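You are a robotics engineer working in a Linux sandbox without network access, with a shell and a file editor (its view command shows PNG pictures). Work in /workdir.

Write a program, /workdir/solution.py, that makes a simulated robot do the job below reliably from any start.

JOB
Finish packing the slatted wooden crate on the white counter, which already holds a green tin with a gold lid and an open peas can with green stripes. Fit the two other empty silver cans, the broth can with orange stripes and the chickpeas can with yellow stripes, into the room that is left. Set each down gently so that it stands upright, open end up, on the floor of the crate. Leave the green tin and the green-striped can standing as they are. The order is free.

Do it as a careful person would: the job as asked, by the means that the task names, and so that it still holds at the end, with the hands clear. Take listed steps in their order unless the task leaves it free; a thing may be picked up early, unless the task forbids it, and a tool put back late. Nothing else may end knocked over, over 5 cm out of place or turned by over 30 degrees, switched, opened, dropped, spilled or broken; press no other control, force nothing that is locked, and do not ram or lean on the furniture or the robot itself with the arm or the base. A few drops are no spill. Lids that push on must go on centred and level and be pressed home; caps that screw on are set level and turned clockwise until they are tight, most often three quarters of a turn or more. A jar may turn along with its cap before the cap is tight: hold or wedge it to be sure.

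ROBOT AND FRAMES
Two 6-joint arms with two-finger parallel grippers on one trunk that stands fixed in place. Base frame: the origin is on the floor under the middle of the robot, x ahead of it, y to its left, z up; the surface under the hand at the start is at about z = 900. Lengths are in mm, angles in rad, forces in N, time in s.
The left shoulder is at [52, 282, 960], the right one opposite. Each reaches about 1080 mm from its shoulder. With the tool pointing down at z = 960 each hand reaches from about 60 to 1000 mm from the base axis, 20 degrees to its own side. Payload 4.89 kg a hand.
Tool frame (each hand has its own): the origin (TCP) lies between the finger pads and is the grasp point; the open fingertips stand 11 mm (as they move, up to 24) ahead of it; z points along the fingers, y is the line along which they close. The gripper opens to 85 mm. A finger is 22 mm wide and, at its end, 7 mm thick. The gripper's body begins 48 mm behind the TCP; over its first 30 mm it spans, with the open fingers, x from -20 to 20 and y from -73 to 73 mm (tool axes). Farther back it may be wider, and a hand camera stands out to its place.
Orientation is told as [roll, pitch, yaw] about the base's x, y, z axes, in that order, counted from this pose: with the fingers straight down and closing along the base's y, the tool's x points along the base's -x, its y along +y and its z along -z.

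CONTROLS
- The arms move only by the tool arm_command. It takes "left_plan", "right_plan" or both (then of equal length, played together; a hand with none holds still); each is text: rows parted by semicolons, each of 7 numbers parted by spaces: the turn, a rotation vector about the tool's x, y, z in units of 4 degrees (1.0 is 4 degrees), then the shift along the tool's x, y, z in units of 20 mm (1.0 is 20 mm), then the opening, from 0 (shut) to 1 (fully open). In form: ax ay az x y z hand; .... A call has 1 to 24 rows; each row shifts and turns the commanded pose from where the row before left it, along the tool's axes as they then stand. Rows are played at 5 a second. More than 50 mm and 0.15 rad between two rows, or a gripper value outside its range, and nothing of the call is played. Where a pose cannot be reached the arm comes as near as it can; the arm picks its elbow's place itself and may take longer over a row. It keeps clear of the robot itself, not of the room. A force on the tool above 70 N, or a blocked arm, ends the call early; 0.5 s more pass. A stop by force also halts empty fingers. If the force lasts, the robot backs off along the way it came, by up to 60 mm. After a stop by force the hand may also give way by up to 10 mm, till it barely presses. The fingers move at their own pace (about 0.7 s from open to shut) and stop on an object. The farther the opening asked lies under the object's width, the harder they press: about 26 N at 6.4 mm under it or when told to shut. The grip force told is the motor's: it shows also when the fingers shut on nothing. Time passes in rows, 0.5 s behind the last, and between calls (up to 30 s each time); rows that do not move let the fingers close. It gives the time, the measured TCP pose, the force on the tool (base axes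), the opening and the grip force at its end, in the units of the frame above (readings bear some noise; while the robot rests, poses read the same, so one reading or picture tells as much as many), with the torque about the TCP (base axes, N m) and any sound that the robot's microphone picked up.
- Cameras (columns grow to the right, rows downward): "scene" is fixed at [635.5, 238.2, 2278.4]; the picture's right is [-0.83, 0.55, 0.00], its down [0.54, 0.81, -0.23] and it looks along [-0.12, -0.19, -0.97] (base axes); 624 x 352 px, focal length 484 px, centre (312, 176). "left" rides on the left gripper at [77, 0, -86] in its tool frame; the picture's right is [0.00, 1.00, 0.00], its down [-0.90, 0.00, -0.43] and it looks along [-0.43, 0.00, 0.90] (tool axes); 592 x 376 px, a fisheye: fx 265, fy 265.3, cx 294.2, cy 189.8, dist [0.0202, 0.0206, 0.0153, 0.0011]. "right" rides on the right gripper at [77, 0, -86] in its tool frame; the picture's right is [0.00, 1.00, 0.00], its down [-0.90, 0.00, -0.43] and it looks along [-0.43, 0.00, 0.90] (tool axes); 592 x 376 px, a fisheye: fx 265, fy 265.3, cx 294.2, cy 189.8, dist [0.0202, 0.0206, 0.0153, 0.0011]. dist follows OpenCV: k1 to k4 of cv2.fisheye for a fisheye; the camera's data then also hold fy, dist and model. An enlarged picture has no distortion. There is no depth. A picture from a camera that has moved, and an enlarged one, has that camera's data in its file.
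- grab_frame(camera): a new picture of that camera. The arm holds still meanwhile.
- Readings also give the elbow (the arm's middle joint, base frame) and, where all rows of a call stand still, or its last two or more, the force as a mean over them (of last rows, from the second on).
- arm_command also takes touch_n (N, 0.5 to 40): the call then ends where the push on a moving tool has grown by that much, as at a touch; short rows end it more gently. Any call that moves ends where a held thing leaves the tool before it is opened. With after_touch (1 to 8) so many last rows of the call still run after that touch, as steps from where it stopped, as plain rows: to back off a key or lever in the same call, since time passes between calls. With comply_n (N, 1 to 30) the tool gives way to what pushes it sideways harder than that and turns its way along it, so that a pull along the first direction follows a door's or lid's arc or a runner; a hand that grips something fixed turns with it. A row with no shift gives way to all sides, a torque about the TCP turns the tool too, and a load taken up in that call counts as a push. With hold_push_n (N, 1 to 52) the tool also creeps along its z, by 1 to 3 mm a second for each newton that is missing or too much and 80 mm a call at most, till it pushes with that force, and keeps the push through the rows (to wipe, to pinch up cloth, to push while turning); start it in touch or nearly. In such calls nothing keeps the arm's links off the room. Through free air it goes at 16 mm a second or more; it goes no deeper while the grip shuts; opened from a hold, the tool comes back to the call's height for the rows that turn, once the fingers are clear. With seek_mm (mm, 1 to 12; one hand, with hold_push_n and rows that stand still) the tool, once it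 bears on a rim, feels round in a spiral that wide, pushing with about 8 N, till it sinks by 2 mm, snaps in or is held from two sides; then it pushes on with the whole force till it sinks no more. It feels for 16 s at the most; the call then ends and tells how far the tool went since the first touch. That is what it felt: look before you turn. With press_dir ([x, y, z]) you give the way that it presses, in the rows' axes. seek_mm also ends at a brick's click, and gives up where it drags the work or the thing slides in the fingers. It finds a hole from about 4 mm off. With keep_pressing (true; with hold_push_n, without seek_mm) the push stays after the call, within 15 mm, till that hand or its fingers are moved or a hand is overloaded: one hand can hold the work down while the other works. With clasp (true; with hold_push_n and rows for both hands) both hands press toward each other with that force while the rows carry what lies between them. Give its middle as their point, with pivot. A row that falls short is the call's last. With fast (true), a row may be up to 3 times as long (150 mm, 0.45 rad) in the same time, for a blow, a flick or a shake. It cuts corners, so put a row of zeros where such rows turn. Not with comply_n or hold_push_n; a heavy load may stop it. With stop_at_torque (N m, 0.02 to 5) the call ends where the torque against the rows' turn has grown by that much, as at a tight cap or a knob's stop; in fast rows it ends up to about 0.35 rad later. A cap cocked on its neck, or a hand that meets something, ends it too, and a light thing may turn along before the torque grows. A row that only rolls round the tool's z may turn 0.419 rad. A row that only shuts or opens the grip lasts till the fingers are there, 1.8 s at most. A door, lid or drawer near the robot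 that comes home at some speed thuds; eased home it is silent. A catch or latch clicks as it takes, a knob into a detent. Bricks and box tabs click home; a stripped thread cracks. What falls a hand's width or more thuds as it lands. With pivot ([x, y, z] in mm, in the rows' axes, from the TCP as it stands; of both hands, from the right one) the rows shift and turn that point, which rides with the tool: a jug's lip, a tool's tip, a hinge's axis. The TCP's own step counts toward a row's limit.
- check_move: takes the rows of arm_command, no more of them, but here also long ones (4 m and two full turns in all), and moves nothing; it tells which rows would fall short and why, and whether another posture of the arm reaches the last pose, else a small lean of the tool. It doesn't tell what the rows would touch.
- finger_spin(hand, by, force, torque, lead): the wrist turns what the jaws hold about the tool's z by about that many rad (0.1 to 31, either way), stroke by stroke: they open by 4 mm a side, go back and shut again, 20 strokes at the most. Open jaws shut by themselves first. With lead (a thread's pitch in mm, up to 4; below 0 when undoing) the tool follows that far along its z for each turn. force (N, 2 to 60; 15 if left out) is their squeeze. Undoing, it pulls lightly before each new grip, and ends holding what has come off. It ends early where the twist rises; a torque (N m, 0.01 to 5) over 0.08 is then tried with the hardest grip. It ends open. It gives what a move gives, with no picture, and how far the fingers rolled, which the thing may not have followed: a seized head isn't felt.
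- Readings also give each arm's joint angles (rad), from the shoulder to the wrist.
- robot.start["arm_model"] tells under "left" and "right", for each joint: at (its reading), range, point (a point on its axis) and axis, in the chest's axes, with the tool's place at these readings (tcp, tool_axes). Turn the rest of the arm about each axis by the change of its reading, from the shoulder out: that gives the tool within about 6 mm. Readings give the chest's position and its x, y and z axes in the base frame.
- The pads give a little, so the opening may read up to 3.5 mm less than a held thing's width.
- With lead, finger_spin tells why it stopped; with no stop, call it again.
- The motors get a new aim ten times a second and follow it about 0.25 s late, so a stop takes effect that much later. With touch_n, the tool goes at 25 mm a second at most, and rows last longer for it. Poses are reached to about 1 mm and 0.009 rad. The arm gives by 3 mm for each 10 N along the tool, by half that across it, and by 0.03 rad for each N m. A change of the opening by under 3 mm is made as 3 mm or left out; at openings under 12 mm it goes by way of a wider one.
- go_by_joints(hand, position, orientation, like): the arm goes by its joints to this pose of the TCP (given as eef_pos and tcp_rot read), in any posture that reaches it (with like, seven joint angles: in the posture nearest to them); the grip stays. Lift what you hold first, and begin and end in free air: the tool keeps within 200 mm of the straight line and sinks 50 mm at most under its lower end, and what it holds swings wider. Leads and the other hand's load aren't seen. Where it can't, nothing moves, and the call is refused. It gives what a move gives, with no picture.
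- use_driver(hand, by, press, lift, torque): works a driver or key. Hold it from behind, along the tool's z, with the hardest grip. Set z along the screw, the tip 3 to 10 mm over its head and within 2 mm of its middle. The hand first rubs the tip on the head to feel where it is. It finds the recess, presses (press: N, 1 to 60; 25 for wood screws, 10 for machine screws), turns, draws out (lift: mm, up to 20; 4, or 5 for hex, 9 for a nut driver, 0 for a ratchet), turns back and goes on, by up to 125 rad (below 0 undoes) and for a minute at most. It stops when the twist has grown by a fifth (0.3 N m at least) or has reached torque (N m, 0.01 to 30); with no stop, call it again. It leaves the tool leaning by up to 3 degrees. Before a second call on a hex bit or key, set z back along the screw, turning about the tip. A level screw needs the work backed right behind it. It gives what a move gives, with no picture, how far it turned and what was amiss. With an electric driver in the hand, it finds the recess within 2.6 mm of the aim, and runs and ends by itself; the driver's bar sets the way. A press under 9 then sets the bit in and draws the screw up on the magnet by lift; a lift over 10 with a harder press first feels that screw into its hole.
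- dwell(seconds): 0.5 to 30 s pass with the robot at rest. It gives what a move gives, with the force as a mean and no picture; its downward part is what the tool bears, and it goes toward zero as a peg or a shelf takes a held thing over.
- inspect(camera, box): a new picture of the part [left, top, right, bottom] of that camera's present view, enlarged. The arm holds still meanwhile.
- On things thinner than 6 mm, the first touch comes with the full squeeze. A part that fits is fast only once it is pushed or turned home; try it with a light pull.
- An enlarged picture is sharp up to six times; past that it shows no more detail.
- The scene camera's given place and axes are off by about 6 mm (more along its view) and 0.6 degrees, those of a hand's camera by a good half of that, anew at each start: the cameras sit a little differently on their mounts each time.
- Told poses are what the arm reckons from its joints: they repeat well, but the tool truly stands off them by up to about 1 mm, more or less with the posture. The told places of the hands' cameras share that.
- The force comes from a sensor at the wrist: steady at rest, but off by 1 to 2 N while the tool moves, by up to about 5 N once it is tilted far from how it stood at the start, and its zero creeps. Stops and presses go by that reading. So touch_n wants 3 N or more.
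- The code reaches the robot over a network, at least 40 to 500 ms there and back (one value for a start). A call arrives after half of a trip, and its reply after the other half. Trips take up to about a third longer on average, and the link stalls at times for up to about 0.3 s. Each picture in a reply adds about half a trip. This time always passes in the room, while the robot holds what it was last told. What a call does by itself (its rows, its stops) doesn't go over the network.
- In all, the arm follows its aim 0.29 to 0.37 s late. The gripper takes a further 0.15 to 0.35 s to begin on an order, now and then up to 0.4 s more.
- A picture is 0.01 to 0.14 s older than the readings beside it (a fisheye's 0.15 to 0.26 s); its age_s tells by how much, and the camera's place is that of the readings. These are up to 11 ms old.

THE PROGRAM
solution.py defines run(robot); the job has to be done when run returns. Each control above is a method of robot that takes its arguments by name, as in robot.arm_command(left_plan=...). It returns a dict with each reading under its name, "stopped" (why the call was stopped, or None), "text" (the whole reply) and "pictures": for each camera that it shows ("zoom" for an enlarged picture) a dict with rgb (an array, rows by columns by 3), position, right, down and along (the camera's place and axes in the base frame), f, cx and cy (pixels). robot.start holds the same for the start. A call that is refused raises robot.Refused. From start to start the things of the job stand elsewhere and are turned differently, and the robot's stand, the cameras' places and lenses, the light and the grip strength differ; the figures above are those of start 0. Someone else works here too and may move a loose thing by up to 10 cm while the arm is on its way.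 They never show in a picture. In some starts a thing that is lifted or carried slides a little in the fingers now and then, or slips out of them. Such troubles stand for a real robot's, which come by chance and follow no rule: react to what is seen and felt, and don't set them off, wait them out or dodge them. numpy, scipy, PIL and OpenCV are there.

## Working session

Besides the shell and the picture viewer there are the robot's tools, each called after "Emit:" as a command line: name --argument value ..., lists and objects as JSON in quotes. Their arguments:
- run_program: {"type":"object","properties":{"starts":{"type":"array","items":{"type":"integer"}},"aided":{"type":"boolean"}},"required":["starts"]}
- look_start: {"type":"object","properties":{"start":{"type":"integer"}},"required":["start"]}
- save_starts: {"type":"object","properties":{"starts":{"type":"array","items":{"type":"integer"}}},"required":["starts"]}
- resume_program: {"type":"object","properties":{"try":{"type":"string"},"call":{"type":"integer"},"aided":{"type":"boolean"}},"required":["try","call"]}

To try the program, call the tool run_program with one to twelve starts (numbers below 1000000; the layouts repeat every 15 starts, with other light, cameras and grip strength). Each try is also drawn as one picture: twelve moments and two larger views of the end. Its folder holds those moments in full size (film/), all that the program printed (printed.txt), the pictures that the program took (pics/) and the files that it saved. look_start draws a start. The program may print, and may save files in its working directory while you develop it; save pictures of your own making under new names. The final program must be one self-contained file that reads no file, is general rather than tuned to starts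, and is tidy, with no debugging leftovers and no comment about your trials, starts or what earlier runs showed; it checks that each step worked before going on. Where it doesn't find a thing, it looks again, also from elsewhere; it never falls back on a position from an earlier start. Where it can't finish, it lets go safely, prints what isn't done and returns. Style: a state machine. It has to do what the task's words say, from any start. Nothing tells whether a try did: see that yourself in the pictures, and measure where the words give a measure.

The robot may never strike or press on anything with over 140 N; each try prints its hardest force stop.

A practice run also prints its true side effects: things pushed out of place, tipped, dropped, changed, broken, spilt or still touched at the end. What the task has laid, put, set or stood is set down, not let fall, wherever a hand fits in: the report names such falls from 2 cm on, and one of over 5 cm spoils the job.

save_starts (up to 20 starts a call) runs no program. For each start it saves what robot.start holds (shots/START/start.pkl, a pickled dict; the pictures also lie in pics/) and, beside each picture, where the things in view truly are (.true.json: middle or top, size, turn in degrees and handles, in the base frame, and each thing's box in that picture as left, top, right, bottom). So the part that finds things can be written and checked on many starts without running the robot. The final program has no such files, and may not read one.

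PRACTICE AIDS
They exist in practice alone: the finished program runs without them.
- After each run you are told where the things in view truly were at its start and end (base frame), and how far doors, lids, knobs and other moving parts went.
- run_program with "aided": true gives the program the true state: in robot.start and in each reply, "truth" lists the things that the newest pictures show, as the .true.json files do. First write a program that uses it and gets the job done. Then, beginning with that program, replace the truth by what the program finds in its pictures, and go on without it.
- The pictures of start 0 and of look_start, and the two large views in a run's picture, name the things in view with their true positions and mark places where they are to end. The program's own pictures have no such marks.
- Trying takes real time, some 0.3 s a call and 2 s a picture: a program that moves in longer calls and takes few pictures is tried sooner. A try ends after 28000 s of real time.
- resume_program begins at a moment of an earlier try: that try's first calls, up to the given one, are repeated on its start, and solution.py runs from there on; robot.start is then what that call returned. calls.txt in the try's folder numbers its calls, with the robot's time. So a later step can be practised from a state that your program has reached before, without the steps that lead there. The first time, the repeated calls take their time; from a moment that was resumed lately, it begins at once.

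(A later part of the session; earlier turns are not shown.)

Emit:
run_program --starts '[53,54,55,56,57,58,59,60,61,62,63,64]' --aided true

```text
start 53: the program ran to its end; ended at 174 s after 96 calls; force stops 0; side effects: none; picture: runs/011_start53/film.png
truly, at the start (base frame, mm): empty can middle [639.0, -197.0, 955.0], turned -103.0 degrees; crate top [628.0, 50.0, 912.0], turned -90.0 degrees; empty can middle [566.0, 349.0, 955.0], turned -12.0 degrees; empty can middle [578.0, 170.0, 967.0], turned -90.0 degrees; tea tin middle [673.0, 165.0, 969.0], turned -90.0 degrees; tin lid middle [673.0, 165.0, 1024.0], turned -90.0 degrees; slatted crate middle [628.0, 50.0, 970.0], turned -90.0 degrees; dosing cup middle [850.0, 595.0, 939.0], turned -90.0 degrees; grinder switch middle [920.0, 534.0, 954.0], turned to -28.0 degrees (shut -28.0, open 28.0); coffee grinder middle [880.0, 595.0, 988.0], turned -90.0 degrees; tea drawer middle [723.0, 365.0, 754.0], slid to 0.0 (shut 0.0, open 400.0)
truly, at the end (base frame, mm): empty can middle [626.0, -53.0, 967.0], turned 105.0 degrees; crate top [628.0, 50.0, 912.0], turned -90.0 degrees; empty can middle [629.0, 55.0, 967.0], turned -12.0 degrees; empty can middle [578.0, 170.0, 967.0], turned -90.0 degrees; tea tin middle [673.0, 165.0, 969.0], turned -90.0 degrees
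truly, parts that move: grinder switch turns from -28 (shut) to 28 (open) degrees: -28 at the start, -28 to -28 on the way, -28 at the end; tea drawer slides from 0 (shut) to 400 (open) mm: 0 at the start, 0 to 0 on the way, 0 at the end; cutlery top drawer slides from 0 (shut) to 400 (open) mm: 0 at the start, 0 to 0 on the way, 0 at the end
[174] Both cans stand in the crate.

start 54: the program ran to its end; ended at 189 s after 93 calls; force stops 0; side effects: none; picture: runs/011_start54/film.png
truly, at the start (base frame, mm): empty can middle [654.0, -336.0, 955.0], turned 41.0 degrees; crate top [660.0, 8.0, 912.0], turned -90.0 degrees; empty can middle [491.0, 161.0, 955.0], turned -102.0 degrees; empty can middle [610.0, 128.0, 967.0], turned -90.0 degrees; tea tin middle [705.0, 123.0, 969.0], turned -90.0 degrees; tin lid middle [705.0, 123.0, 1024.0], turned -90.0 degrees; slatted crate middle [660.0, 8.0, 970.0], turned -90.0 degrees; cutlery top drawer middle [674.0, -235.0, 754.0], slid to 0.0 (shut 0.0, open 400.0)
truly, at the end (base frame, mm): empty can middle [662.0, -94.0, 967.0], turned 41.0 degrees; crate top [660.0, 8.0, 912.0], turned -90.0 degrees; empty can middle [662.0, 13.0, 967.0], turned -43.0 degrees; empty can middle [610.0, 128.0, 967.0], turned -90.0 degrees; tea tin middle [705.0, 123.0, 969.0], turned -90.0 degrees
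truly, parts that move: cutlery top drawer slides from 0 (shut) to 400 (open) mm: 0 at the start, 0 to 0 on the way, 0 at the end; tea drawer slides from 0 (shut) to 400 (open) mm: 0 at the start, 0 to 0 on the way, 0 at the end
[188] Both cans stand in the crate.

start 55: the program ran to its end; ended at 192 s after 103 calls; force stops 0; side effects: none; picture: runs/011_start55/film.png
truly, at the start (base frame, mm): empty can middle [706.0, -335.0, 955.0], turned -106.0 degrees; crate top [819.0, -50.0, 912.0], turned -90.0 degrees; empty can middle [731.0, 205.0, 955.0], turned -53.0 degrees; empty can middle [769.0, 70.0, 967.0], turned -90.0 degrees; tea tin middle [864.0, 65.0, 969.0], turned -90.0 degrees; tin lid middle [864.0, 65.0, 1024.0], turned -90.0 degrees; slatted crate middle [819.0, -50.0, 970.0], turned -90.0 degrees
truly, at the end (base frame, mm): empty can middle [859.0, -126.0, 967.0], turned -92.0 degrees; empty can middle [777.0, -74.0, 967.0], turned 68.0 degrees; empty can middle [769.0, 70.0, 967.0], turned -90.0 degrees; tea tin middle [864.0, 65.0, 969.0], turned -90.0 degrees
truly, parts that move: cutlery top drawer slides from 0 (shut) to 400 (open) mm: 0 at the start, 0 to 0 on the way, 0 at the end; left cafe curtain slides from 0 (shut) to 300 (open) mm: 0 at the start, 0 to 0 on the way, 0 at the end; tea drawer slides from 0 (shut) to 400 (open) mm: 0 at the start, 0 to 0 on the way, 0 at the end; grinder switch turns from -28 (shut) to 28 (open) degrees: -28 at the start, -28 to -28 on the way, -28 at the end
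[191] Both cans stand in the crate.

start 56: the program ran to its end; ended at 171 s after 94 calls; force stops 0; side effects: none; picture: runs/011_start56/film.png
truly, at the start (base frame, mm): empty can middle [728.0, -221.0, 955.0], turned -17.0 degrees; crate top [660.0, 47.0, 912.0], turned -90.0 degrees; empty can middle [598.0, 315.0, 955.0], turned -90.0 degrees; empty can middle [610.0, 167.0, 967.0], turned -90.0 degrees; tea tin middle [705.0, 162.0, 969.0], turned -90.0 degrees; tin lid middle [705.0, 162.0, 1024.0], turned -90.0 degrees; slatted crate middle [660.0, 47.0, 970.0], turned -90.0 degrees
truly, at the end (base frame, mm): empty can middle [658.0, 52.0, 967.0], turned -4.0 degrees; crate top [660.0, 47.0, 912.0], turned -90.0 degrees; empty can middle [659.0, -57.0, 967.0], turned -89.0 degrees; empty can middle [610.0, 167.0, 967.0], turned -90.0 degrees; tea tin middle [705.0, 162.0, 969.0], turned -90.0 degrees
truly, parts that move: cutlery top drawer slides from 0 (shut) to 400 (open) mm: 0 at the start, 0 to 0 on the way, 0 at the end; tea drawer slides from 0 (shut) to 400 (open) mm: 0 at the start, 0 to 0 on the way, 0 at the end; grinder switch turns from -28 (shut) to 28 (open) degrees: -28 at the start, -28 to -28 on the way, -28 at the end
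[171] Both cans stand in the crate.

start 57: the program ran to its end; ended at 185 s after 94 calls; force stops 0; side effects: none; picture: runs/011_start57/film.png
truly, at the start (base frame, mm): empty can middle [648.0, -286.0, 955.0], turned 47.0 degrees; crate top [616.0, 50.0, 912.0], turned -90.0 degrees; empty can middle [516.0, 372.0, 955.0], turned -178.0 degrees; empty can middle [566.0, 170.0, 967.0], turned -90.0 degrees; tea tin middle [661.0, 165.0, 969.0], turned -90.0 degrees; tin lid middle [661.0, 165.0, 1024.0], turned -90.0 degrees; slatted crate middle [616.0, 50.0, 970.0], turned -90.0 degrees
truly, at the end (base frame, mm): empty can middle [615.0, -55.0, 967.0], turned 47.0 degrees; crate top [616.0, 50.0, 912.0], turned -90.0 degrees; empty can middle [617.0, 58.0, 967.0], turned -178.0 degrees; empty can middle [566.0, 170.0, 967.0], turned -90.0 degrees; tea tin middle [661.0, 165.0, 969.0], turned -90.0 degrees
truly, parts that move: tea drawer slides from 0 (shut) to 400 (open) mm: 0 at the start, 0 to 0 on the way, 0 at the end; grinder switch turns from -28 (shut) to 28 (open) degrees: -28 at the start, -28 to -28 on the way, -28 at the end; cutlery top drawer slides from 0 (shut) to 400 (open) mm: 0 at the start, 0 to 0 on the way, 0 at the end
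[184] Both cans stand in the crate.

start 58: the program ran to its end; ended at 214 s after 96 calls; force stops 0; side effects: none; picture: runs/011_start58/film.png
truly, at the start (base frame, mm): empty can middle [504.0, -165.0, 955.0], turned -168.0 degrees; crate top [610.0, 81.0, 912.0], turned -90.0 degrees; empty can middle [722.0, 358.0, 955.0], turned 126.0 degrees; empty can middle [560.0, 201.0, 967.0], turned -90.0 degrees; tea tin middle [655.0, 196.0, 969.0], turned -90.0 degrees; tin lid middle [655.0, 196.0, 1024.0], turned -90.0 degrees; slatted crate middle [610.0, 81.0, 970.0], turned -90.0 degrees; tea drawer middle [623.0, 315.0, 754.0], slid to 0.0 (shut 0.0, open 400.0)
truly, at the end (base frame, mm): empty can middle [609.0, 87.0, 967.0], turned -168.0 degrees; crate top [610.0, 81.0, 912.0], turned -90.0 degrees; empty can middle [608.0, -22.0, 967.0], turned 64.0 degrees; empty can middle [560.0, 201.0, 967.0], turned -90.0 degrees; tea tin middle [655.0, 196.0, 969.0], turned -90.0 degrees
truly, parts that move: tea drawer slides from 0 (shut) to 400 (open) mm: 0 at the start, 0 to 0 on the way, 0 at the end; left cafe curtain slides from 0 (shut) to 300 (open) mm: 0 at the start, 0 to 0 on the way, 0 at the end; grinder switch turns from -28 (shut) to 28 (open) degrees: -28 at the start, -28 to -28 on the way, -28 at the end; cutlery top drawer slides from 0 (shut) to 400 (open) mm: 0 at the start, 0 to 0 on the way, 0 at the end
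[213] Both cans stand in the crate.

start 59: the program ran to its end; ended at 236 s after 100 calls; force stops 0; side effects: none; picture: runs/011_start59/film.png
truly, at the start (base frame, mm): empty can middle [698.0, -249.0, 955.0], turned 145.0 degrees; crate top [876.0, 0.0, 912.0], turned -90.0 degrees; empty can middle [757.0, 278.0, 955.0], turned -103.0 degrees; empty can middle [826.0, 120.0, 967.0], turned -90.0 degrees; tea tin middle [921.0, 115.0, 969.0], turned -90.0 degrees; cutlery top drawer middle [724.0, -185.0, 754.0], slid to 0.0 (shut 0.0, open 400.0); slatted crate middle [876.0, 0.0, 970.0], turned -90.0 degrees; tin lid middle [921.0, 115.0, 1024.0], turned -90.0 degrees
truly, at the end (base frame, mm): empty can middle [915.0, -77.0, 967.0], turned 146.0 degrees; empty can middle [847.0, -10.0, 967.0], turned -180.0 degrees; empty can middle [826.0, 120.0, 967.0], turned -90.0 degrees; tea tin middle [921.0, 115.0, 969.0], turned -90.0 degrees
truly, parts that move: cutlery top drawer slides from 0 (shut) to 400 (open) mm: 0 at the start, 0 to 0 on the way, 0 at the end; left cafe curtain slides from 0 (shut) to 300 (open) mm: 0 at the start, 0 to 0 on the way, 0 at the end; grinder switch turns from -28 (shut) to 28 (open) degrees: -28 at the start, -28 to -28 on the way, -28 at the end; tea drawer slides from 0 (shut) to 400 (open) mm: 0 at the start, 0 to 0 on the way, 0 at the end
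[234] Both cans stand in the crate.

start 60: the program ran to its end; ended at 188 s after 94 calls; force stops 0; side effects: none; picture: runs/011_start60/film.png
truly, at the start (base frame, mm): empty can middle [668.0, -305.0, 955.0], turned -47.0 degrees; crate top [660.0, 41.0, 912.0], turned -90.0 degrees; empty can middle [546.0, 343.0, 955.0], turned 47.0 degrees; empty can middle [610.0, 161.0, 967.0], turned -90.0 degrees; tea tin middle [705.0, 156.0, 969.0], turned -90.0 degrees; tin lid middle [705.0, 156.0, 1024.0], turned -90.0 degrees; slatted crate middle [660.0, 41.0, 970.0], turned -90.0 degrees; tea drawer middle [673.0, 315.0, 754.0], slid to 0.0 (shut 0.0, open 400.0)
truly, at the end (base frame, mm): empty can middle [662.0, -64.0, 967.0], turned -48.0 degrees; crate top [660.0, 41.0, 912.0], turned -90.0 degrees; empty can middle [662.0, 46.0, 967.0], turned 47.0 degrees; empty can middle [610.0, 161.0, 967.0], turned -90.0 degrees; tea tin middle [705.0, 156.0, 969.0], turned -90.0 degrees
truly, parts that move: tea drawer slides from 0 (shut) to 400 (open) mm: 0 at the start, 0 to 0 on the way, 0 at the end; grinder switch turns from -28 (shut) to 28 (open) degrees: -28 at the start, -28 to -28 on the way, -28 at the end; cutlery top drawer slides from 0 (shut) to 400 (open) mm: 0 at the start, 0 to 0 on the way, 0 at the end
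[187] Both cans stand in the crate.

start 61: the program ran to its end; ended at 195 s after 96 calls; force stops 0; side effects: none; picture: runs/011_start61/film.png
truly, at the start (base frame, mm): empty can middle [615.0, -365.0, 955.0], turned -103.0 degrees; crate top [660.0, 11.0, 912.0], turned -90.0 degrees; empty can middle [771.0, 262.0, 955.0], turned -144.0 degrees; empty can middle [610.0, 131.0, 967.0], turned -90.0 degrees; tea tin middle [705.0, 126.0, 969.0], turned -90.0 degrees; tin lid middle [705.0, 126.0, 1024.0], turned -90.0 degrees; slatted crate middle [660.0, 11.0, 970.0], turned -90.0 degrees; grinder switch middle [870.0, 434.0, 954.0], turned to -28.0 degrees (shut -28.0, open 28.0); dosing cup middle [800.0, 495.0, 939.0], turned -90.0 degrees; coffee grinder middle [830.0, 495.0, 988.0], turned -90.0 degrees
truly, at the end (base frame, mm): empty can middle [658.0, 16.0, 967.0], turned -104.0 degrees; crate top [660.0, 11.0, 912.0], turned -90.0 degrees; empty can middle [669.0, -89.0, 967.0], turned -133.0 degrees; empty can middle [610.0, 131.0, 967.0], turned -90.0 degrees; tea tin middle [705.0, 126.0, 969.0], turned -90.0 degrees
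truly, parts that move: grinder switch turns from -28 (shut) to 28 (open) degrees: -28 at the start, -28 to -28 on the way, -28 at the end; cutlery top drawer slides from 0 (shut) to 400 (open) mm: 0 at the start, 0 to 0 on the way, 0 at the end; tea drawer slides from 0 (shut) to 400 (open) mm: 0 at the start, 0 to 0 on the way, 0 at the end
[194] Both cans stand in the crate.

start 62: the program ran to its end; ended at 191 s after 93 calls; force stops 0; side effects: none; picture: runs/011_start62/film.png
truly, at the start (base frame, mm): empty can middle [634.0, -310.0, 955.0], turned -40.0 degrees; crate top [596.0, -50.0, 912.0], turned -90.0 degrees; empty can middle [638.0, 298.0, 955.0], turned 105.0 degrees; empty can middle [546.0, 70.0, 967.0], turned -90.0 degrees; tea tin middle [641.0, 65.0, 969.0], turned -90.0 degrees; slatted crate middle [596.0, -50.0, 970.0], turned -90.0 degrees; tin lid middle [641.0, 65.0, 1024.0], turned -90.0 degrees; cutlery top drawer middle [674.0, -235.0, 754.0], slid to 0.0 (shut 0.0, open 400.0)
truly, at the end (base frame, mm): empty can middle [591.0, -47.0, 967.0], turned -41.0 degrees; crate top [596.0, -50.0, 912.0], turned -90.0 degrees; empty can middle [594.0, -143.0, 967.0], turned 105.0 degrees; empty can middle [546.0, 70.0, 967.0], turned -90.0 degrees; tea tin middle [641.0, 65.0, 969.0], turned -90.0 degrees
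truly, parts that move: cutlery top drawer slides from 0 (shut) to 400 (open) mm: 0 at the start, 0 to 0 on the way, 0 at the end; tea drawer slides from 0 (shut) to 400 (open) mm: 0 at the start, 0 to 0 on the way, 0 at the end; grinder switch turns from -28 (shut) to 28 (open) degrees: -28 at the start, -28 to -28 on the way, -28 at the end
[190] Both cans stand in the crate.

start 63: the program ran to its end; ended at 196 s after 96 calls; force stops 0; side effects: none; picture: runs/011_start63/film.png
truly, at the start (base frame, mm): empty can middle [596.0, -136.0, 955.0], turned -158.0 degrees; crate top [710.0, 154.0, 912.0], turned -90.0 degrees; empty can middle [894.0, 357.0, 955.0], turned 19.0 degrees; empty can middle [660.0, 274.0, 967.0], turned -90.0 degrees; tea tin middle [755.0, 269.0, 969.0], turned -90.0 degrees; tin lid middle [755.0, 269.0, 1024.0], turned -90.0 degrees; slatted crate middle [710.0, 154.0, 970.0], turned -90.0 degrees
truly, at the end (base frame, mm): empty can middle [711.0, 160.0, 967.0], turned -156.0 degrees; empty can middle [710.0, 63.0, 967.0], turned 50.0 degrees; empty can middle [660.0, 274.0, 967.0], turned -90.0 degrees; tea tin middle [755.0, 269.0, 969.0], turned -90.0 degrees
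truly, parts that move: grinder switch turns from -28 (shut) to 28 (open) degrees: -28 at the start, -28 to -28 on the way, -28 at the end; tea drawer slides from 0 (shut) to 400 (open) mm: 0 at the start, 0 to 0 on the way, 0 at the end; cutlery top drawer slides from 0 (shut) to 400 (open) mm: 0 at the start, 0 to 0 on the way, 0 at the end; coffee maker lid turns from 0 (shut) to 95 (open) degrees: -0 at the start, -0 to -0 on the way, -0 at the end
[195] Both cans stand in the crate.

start 64: the program ran to its end; ended at 448 s after 242 calls; force stops 0; side effects: none; picture: runs/011_start64/film.png
truly, at the start (base frame, mm): empty can middle [635.0, -170.0, 955.0], turned -57.0 degrees; crate top [859.0, 50.0, 912.0], turned -90.0 degrees; empty can middle [609.0, 289.0, 955.0], turned 170.0 degrees; empty can middle [809.0, 170.0, 967.0], turned -90.0 degrees; tea tin middle [904.0, 165.0, 969.0], turned -90.0 degrees
truly, at the end (base frame, mm): empty can middle [635.0, -170.0, 955.0], turned -57.0 degrees; crate top [859.0, 50.0, 912.0], turned -90.0 degrees; empty can middle [853.0, -22.0, 967.0], turned 146.0 degrees; empty can middle [809.0, 170.0, 967.0], turned -90.0 degrees; tea tin middle [904.0, 165.0, 969.0], turned -90.0 degrees
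truly, parts that move: left cafe curtain slides from 0 (shut) to 300 (open) mm: 0 at the start, 0 to 0 on the way, 0 at the end; grinder switch turns from -28 (shut) to 28 (open) degrees: -28 at the start, -28 to -28 on the way, -28 at the end; tea drawer slides from 0 (shut) to 400 (open) mm: 0 at the start, 0 to 0 on the way, 0 at the end; cutlery top drawer slides from 0 (shut) to 400 (open) mm: 0 at the start, 0 to 0 on the way, 0 at the end
[126] No safe way to pack a can is found.
[152] No safe way to pack a can is found.
[182] No safe way to pack a can is found.
[208] No safe way to pack a can is found.
[237] No safe way to pack a can is found.
[265] No safe way to pack a can is found.
[295] No safe way to pack a can is found.
[325] No safe way to pack a can is found.
[352] No safe way to pack a can is found.
[380] No safe way to pack a can is found.
[410] No safe way to pack a can is found.
[440] No safe way to pack a can is found.
[447] Not done: 1 of the two cans not seen standing in the crate.
```

```bash
cd /workdir && wc -l src/*.py dev/*.py && cat runs/011_start64/log.txt | head -80
```

```text
  120 src/00_head.py
  297 src/10_vision.py
  373 src/20_plan.py
  317 src/30_robot.py
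   30 dev/base.py
   34 dev/cam.py
   24 dev/crate_fit.py
   53 dev/debug.py
   39 dev/fit_pad.py
   37 dev/fit_pad2.py
   30 dev/lib.py
   11 dev/mont.py
    6 dev/show.py
   10 dev/sumlog.py
   11 dev/t1.py
   17 dev/t2.py
   13 dev/t3.py
   15 dev/t4.py
   13 dev/t5.py
   11 dev/t6.py
   14 dev/th.py
   22 dev/th2.py
   24 dev/tp.py
   18 dev/tv.py
 1539 total
ORIENT
  #1 t 1.9 left 6 rows  [419.6, 469.9, 1300.6] [0.0, -0.199, -0.003] op 85.1 f [0.1, -1.9, 0.8]  
  #2 t 4.5 right 9 rows  [420.3, -470.1, 1300.2] [0.002, -0.201, 0.0] op 85.1 f [-0.1, -0.1, 0.0]  
  #3 t 6.2 left 5 rows  [560.9, 380.0, 1299.5] [0.005, -0.248, 0.0] op 85.1 f [0.9, -0.4, 0.0]  
  look 0 left [([635.0, -170.0, 955.0], 0), ([609.0, 289.0, 955.0], 0), ([809.0, 170.0, 967.0], 0)] cam in tool [ 76.92   0.62 -84.46]
  #5 t 9.5 left 7 rows  [559.7, 120.8, 1301.0] [-0.002, -0.157, 0.002] op 85.1 f [-0.3, -0.8, 1.0]  
  look 1 left [([635.0, -170.0, 955.0], 0), ([609.0, 289.0, 955.0], 0), ([809.0, 170.0, 967.0], 0)] cam in tool [ 76.05   0.81 -84.94]
  #7 t 13.3 left 10 rows  [421.2, 469.6, 1300.2] [-0.003, -0.197, 0.0] op 85.1 f [0.6, -0.6, 1.1]  
  look 2 left [([635.0, -170.0, 955.0], 0), ([609.0, 289.0, 955.0], 0), ([809.0, 170.0, 967.0], 0)] cam in tool [ 76.81   0.24 -85.18]
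  #9 t 16.8 right 5 rows  [560.5, -379.8, 1299.1] [-0.007, -0.248, -0.001] op 85.1 f [-0.5, -0.9, 0.0]  
  look 3 right [([635.0, -170.0, 955.0], 0), ([609.0, 289.0, 955.0], 0), ([809.0, 170.0, 967.0], 0)] cam in tool [ 77.04  -0.1  -85.63]
  #11 t 19.3 right 7 rows  [559.3, -119.9, 1300.9] [0.0, -0.15, 0.004] op 85.1 f [-0.2, -0.4, 0.4]  
  look 4 right [([635.0, -170.0, 955.0], 0), ([609.0, 289.0, 955.0], 0), ([809.0, 170.0, 967.0], 0)] cam in tool [ 77.13  -0.74 -85.89]
  #13 t 22.2 right 10 rows  [418.6, -470.5, 1298.0] [0.009, -0.201, 0.002] op 85.1 f [0.0, -0.1, 0.5]  
  look 5 right [([635.0, -170.0, 955.0], 0), ([609.0, 289.0, 955.0], 0), ([809.0, 170.0, 967.0], 0)] cam in tool [ 76.71  -0.24 -85.85]
  scene Frame(origin=array([456., 686.]), angle=np.float64(0.0)) Frame(origin=array([859.,  48.]), angle=np.float64(1.579522973054868)) None [] [array([-3.9,  0.3,  2.4]), array([1.5, 3. , 4.8])]
  cpu 5.9
SURVEY
  #15 t 30.1 left 13 rows  [763.6, 118.5, 1189.6] [0.002, -0.501, -0.004] op 85.1 f [-0.2, -0.5, 3.1]  
  look 6 left [([635.0, -170.0, 955.0], 0), ([609.0, 289.0, 955.0], 0), ([809.0, 170.0, 967.0], 0)] cam in tool [ 77.19   0.04 -85.14]
  #17 t 33.7 left 9 rows  [560.3, 379.7, 1299.7] [-0.002, -0.25, 0.007] op 85.1 f [0.6, -0.2, 1.5]  
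  look 7 left [([635.0, -170.0, 955.0], 0), ([609.0, 289.0, 955.0], 0), ([809.0, 170.0, 967.0], 0)] cam in tool [ 76.84   0.3  -85.06]
  #19 t 35.6 left 5 rows  [419.9, 470.5, 1300.4] [-0.004, -0.202, -0.005] op 85.1 f [0.0, -0.8, 1.1]  
  look 8 left [([635.0, -170.0, 955.0], 0), ([609.0, 289.0, 955.0], 0), ([809.0, 170.0, 967.0], 0)] cam in tool [ 76.9   -0.1  -85.06]
  #21 t 39.6 right 15 rows  [766.1, -23.7, 1189.0] [-0.007, -0.497, -0.004] op 85.1 f [-0.6, -0.9, 0.2]  
  look 9 right [([635.0, -170.0, 955.0], 0), ([609.0, 289.0, 955.0], 0), ([809.0, 170.0, 967.0], 0)] cam in tool [ 77.03  -0.33 -85.13]
  #23 t 42.7 right 11 rows  [560.4, -381.1, 1297.9] [0.002, -0.253, 0.005] op 85.1 f [-0.3, 0.0, -0.1]  
  look 10 right [([635.0, -170.0, 955.0], 0), ([609.0, 289.0, 955.0], 0), ([809.0, 170.0, 967.0], 0)] cam in tool [ 76.35  -0.15 -85.84]
  #25 t 44.8 right 5 rows  [419.8, -469.2, 1300.1] [0.005, -0.199, -0.002] op 85.1 f [0.0, 0.0, 0.0]  
  look 11 right [([635.0, -170.0, 955.0], 0), ([609.0, 289.0, 955.0], 0), ([809.0, 170.0, 967.0], 0)] cam in tool [ 76.72   0.15 -85.96]
  scene Frame(origin=array([456., 686.]), angle=np.float64(0.0)) Frame(origin=array([857.5,  46.5]), angle=np.float64(1.5707963267948966)) [898.5 163.5] [(array([806.5, 170.5, 967. ]), array([0., 0., 1.])), (array([606., 286., 955.]), array([0., 0., 1.])), (array([ 633.5, -174. ,  955. ]), array([0., 0., 1.]))] [array([-3.9,  0.3,  2.4]), array([1.5, 3. , 4.8])]
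  cpu 4.7
PLAN
  move left [606.   286.   985.64   0.6   -2.88] gap 12 drop [898. -29.] [ 898.    -29.    997.64    0.6    -3.14  794.15  -29.   1157.64    0.6    -3.14]
  cpu 2.9
APPROACH
  #27 t 56.5 left 12 rows  [516.3, 375.3, 1167.9] [-0.002, 0.222, -1.504] op 85.1 f [0.8, 0.0, 1.3]  
  #28 t 59.4 left 11 rows  [606.2, 286.4, 1047.7] [-0.005, 0.606, -2.881] op 85.1 f [0.3, 0.0, 2.6]  
  look 12 left [([635.0, -170.0, 955.0], 0), ([609.0, 289.0, 955.0], 0), ([809.0, 170.0, 967.0], 0)] cam in tool [ 76.69  -0.49 -85.19]
  cpu 0.1
GRASP
  #30 t 60.6 left 1 rows  [609.6, 288.8, 1046.9] [-0.002, 0.595, -2.88] op 85.1 f [0.4, -0.7, 3.0]  
  #31 t 63.9 left 13 rows 4.0 [609.6, 288.6, 986.2] [0.008, 0.597, -2.873] op 85.1 f [0.3, -0.6, 2.9]  
  look 13 left [([635.0, -170.0, 955.0], 0), ([609.0, 289.0, 955.0], 0), ([809.0, 170.0, 967.0], 0)] cam in tool [ 76.51  -0.12 -84.87]
  #33 t 66.4 left 1 rows  [609.4, 288.6, 986.6] [0.008, 0.597, -2.873] op 73.3 f [0.9, -0.2, 6.2]  
  #34 t 69.7 left 13 rows 4.0 [610.2, 288.7, 1047.6] [-0.003, 0.604, -2.889] op 73.3 f [1.4, 0.0, 1.6]  
  cpu 0.3
CARRY
  look 14 left [([635.0, -170.0, 955.0], 0), ([610.0, 290.0, 1016.0], 1), ([809.0, 170.0, 967.0], 0)] cam in tool [ 76.4   -0.31 -85.06]
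  #36 t 74.7 left 18 rows  [795.3, -27.8, 1159.8] [0.007, 0.607, -3.133] op 70.4 f [0.3, 0.0, 1.4]  
  look 15 left [([635.0, -170.0, 955.0], 0), ([785.0, -27.0, 1131.0], 24), ([809.0, 170.0, 967.0], 0)] cam in tool [ 76.02   0.01 -84.91]
  #38 t 76.1 left 1 rows  [787.9, -29.2, 1163.7] [0.0, 0.597, -3.138] op 70.4 f [-0.3, -0.7, 1.5]  
  look 16 left [([635.0, -170.0, 955.0], 0), ([777.0, -28.0, 1135.0], 25), ([809.0, 170.0, 967.0], 0)] cam in tool [ 76.48  -0.24 -84.77]
  load Can(centre=array([-14.34,   0.  ,  33.36]), axis=array([ 0.56,  0.  , -0.83])) [898. -29.] 14.5
  cpu 1.0
SET_DOWN
  #40 t 80.8 left 18 rows 4.0 [840.2, -29.1, 1093.1] [0.0, 0.595, 3.138] op 70.4 f [0.0, -0.1, 1.8]  
  #41 t 85.0 left 17 rows 4.0 [891.2, -28.2, 1025.2] [0.0, 0.595, -3.136] op 70.4 f [0.2, -0.6, 1.6]  
  look 17 left [([635.0, -170.0, 955.0], 0), ([880.0, -27.0, 997.0], 25), ([809.0, 170.0, 967.0], 0)] cam in tool [ 76.4   -0.21 -85.22]
  #43 t 86.9 left 4 rows 4.0 [891.1, -28.3, 1009.1] [0.0, 0.595, -3.136] op 70.4 f [0.0, -0.2, 1.5]  
  #44 t 88.9 left 14 rows 4.0 [891.1, -28.4, 1005.6] [0.0, 0.597, -3.136] op 70.4 f [0.8, -0.7, 3.7] stopped in row 7 (left hand): the force on the tool changed by as much as was asked; the commanded pose now lies on the row's line, as far along as the tool got 
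     TEXT t: 88.9 left_eef_pos: [891.1, -28.4, 1005.6] left_tcp_rot: [0.0, 0.597, -3.136] left_force: [0.8, -0.7, 3.7] left_wrist_torque: [0.01, 0.27, 0.09] left_opening: 70.4 left_grasp_force: 28.5 left_joint angles: [0.41, 0.942, 0.0, 0.771, 2.271, 1.799, -2.791] left_elbow: [372.9, 275.8, 1210.0] right_eef
  look 18 left [([635.0, -170.0, 955.0], 0), ([881.0, -27.0, 977.0], 25), ([809.0, 170.0, 967.0], 0)] cam in tool [ 76.65  -0.41 -84.65]
  load Can(centre=array([-14.34,   0.  ,  33.36]), axis=array([ 0.56,  0.  , -0.83])) [898. -29.] 14.5
  cpu 0.5
RELEASE
  #46 t 90.6 left 1 rows  [891.1, -28.4, 1005.6] [0.0, 0.595, -3.136] op 85.1 f [0.7, -0.8, 2.8]  
  #47 t 92.4 left 5 rows 4.0 [890.7, -28.6, 1025.2] [0.0, 0.597, -3.137] op 85.1 f [0.3, -0.7, 1.9]  
  #48 t 96.7 left 18 rows 4.0 [838.4, -29.4, 1095.8] [0.0, 0.595, -3.136] op 85.1 f [0.7, -0.5, 2.3]  
  #49 t 100.9 left 17 rows 4.0 [787.7, -28.3, 1164.0] [-0.003, 0.604, 3.135] op 85.1 f [1.0, -0.9, 1.8]  
  cpu 0.0
SURVEY
  #50 t 103.5 left 4 rows  [678.4, 36.3, 1164.7] [-0.007, 0.599, 3.131] op 85.1 f [0.0, -0.8, 2.6]  
  #51 t 106.8 left 13 rows  [689.1, 47.9, 1175.1] [0.003, 0.047, -1.573] op 85.1 f [0.2, -0.8, 1.3]  
  #52 t 110.3 left 13 rows  [700.0, 59.8, 1186.3] [-0.002, -0.501, 0.0] op 85.1 f [1.1, -0.9, 1.5]  
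  #53 t 112.5 left 3 rows  [762.3, 116.2, 1190.2] [-0.002, -0.499, 0.0] op 85.1 f [-0.2, -1.0, 1.8]  
  look 19 left [([635.0, -170.0, 955.0], 0), ([853.0, -22.0, 967.0], 0), ([809.0, 170.0, 967.0], 0)] cam in tool [ 77.17   0.33 -85.34]
  #55 t 115.3 left 9 rows  [560.1, 380.2, 1300.7] [0.002, -0.25, -0.004] op 85.1 f [0.8, -0.6, 1.4]  
  look 20 left [([635.0, -170.0, 955.0], 0), ([853.0, -22.0, 967.0], 0), ([809.0, 170.0, 967.0], 0)] cam in tool [ 76.75   0.09 -85.44]
  #57 t 117.2 left 5 rows  [419.6, 469.3, 1301.5] [-0.002, -0.201, 0.002] op 85.1 f [1.4, -0.9, 0.5]  
```

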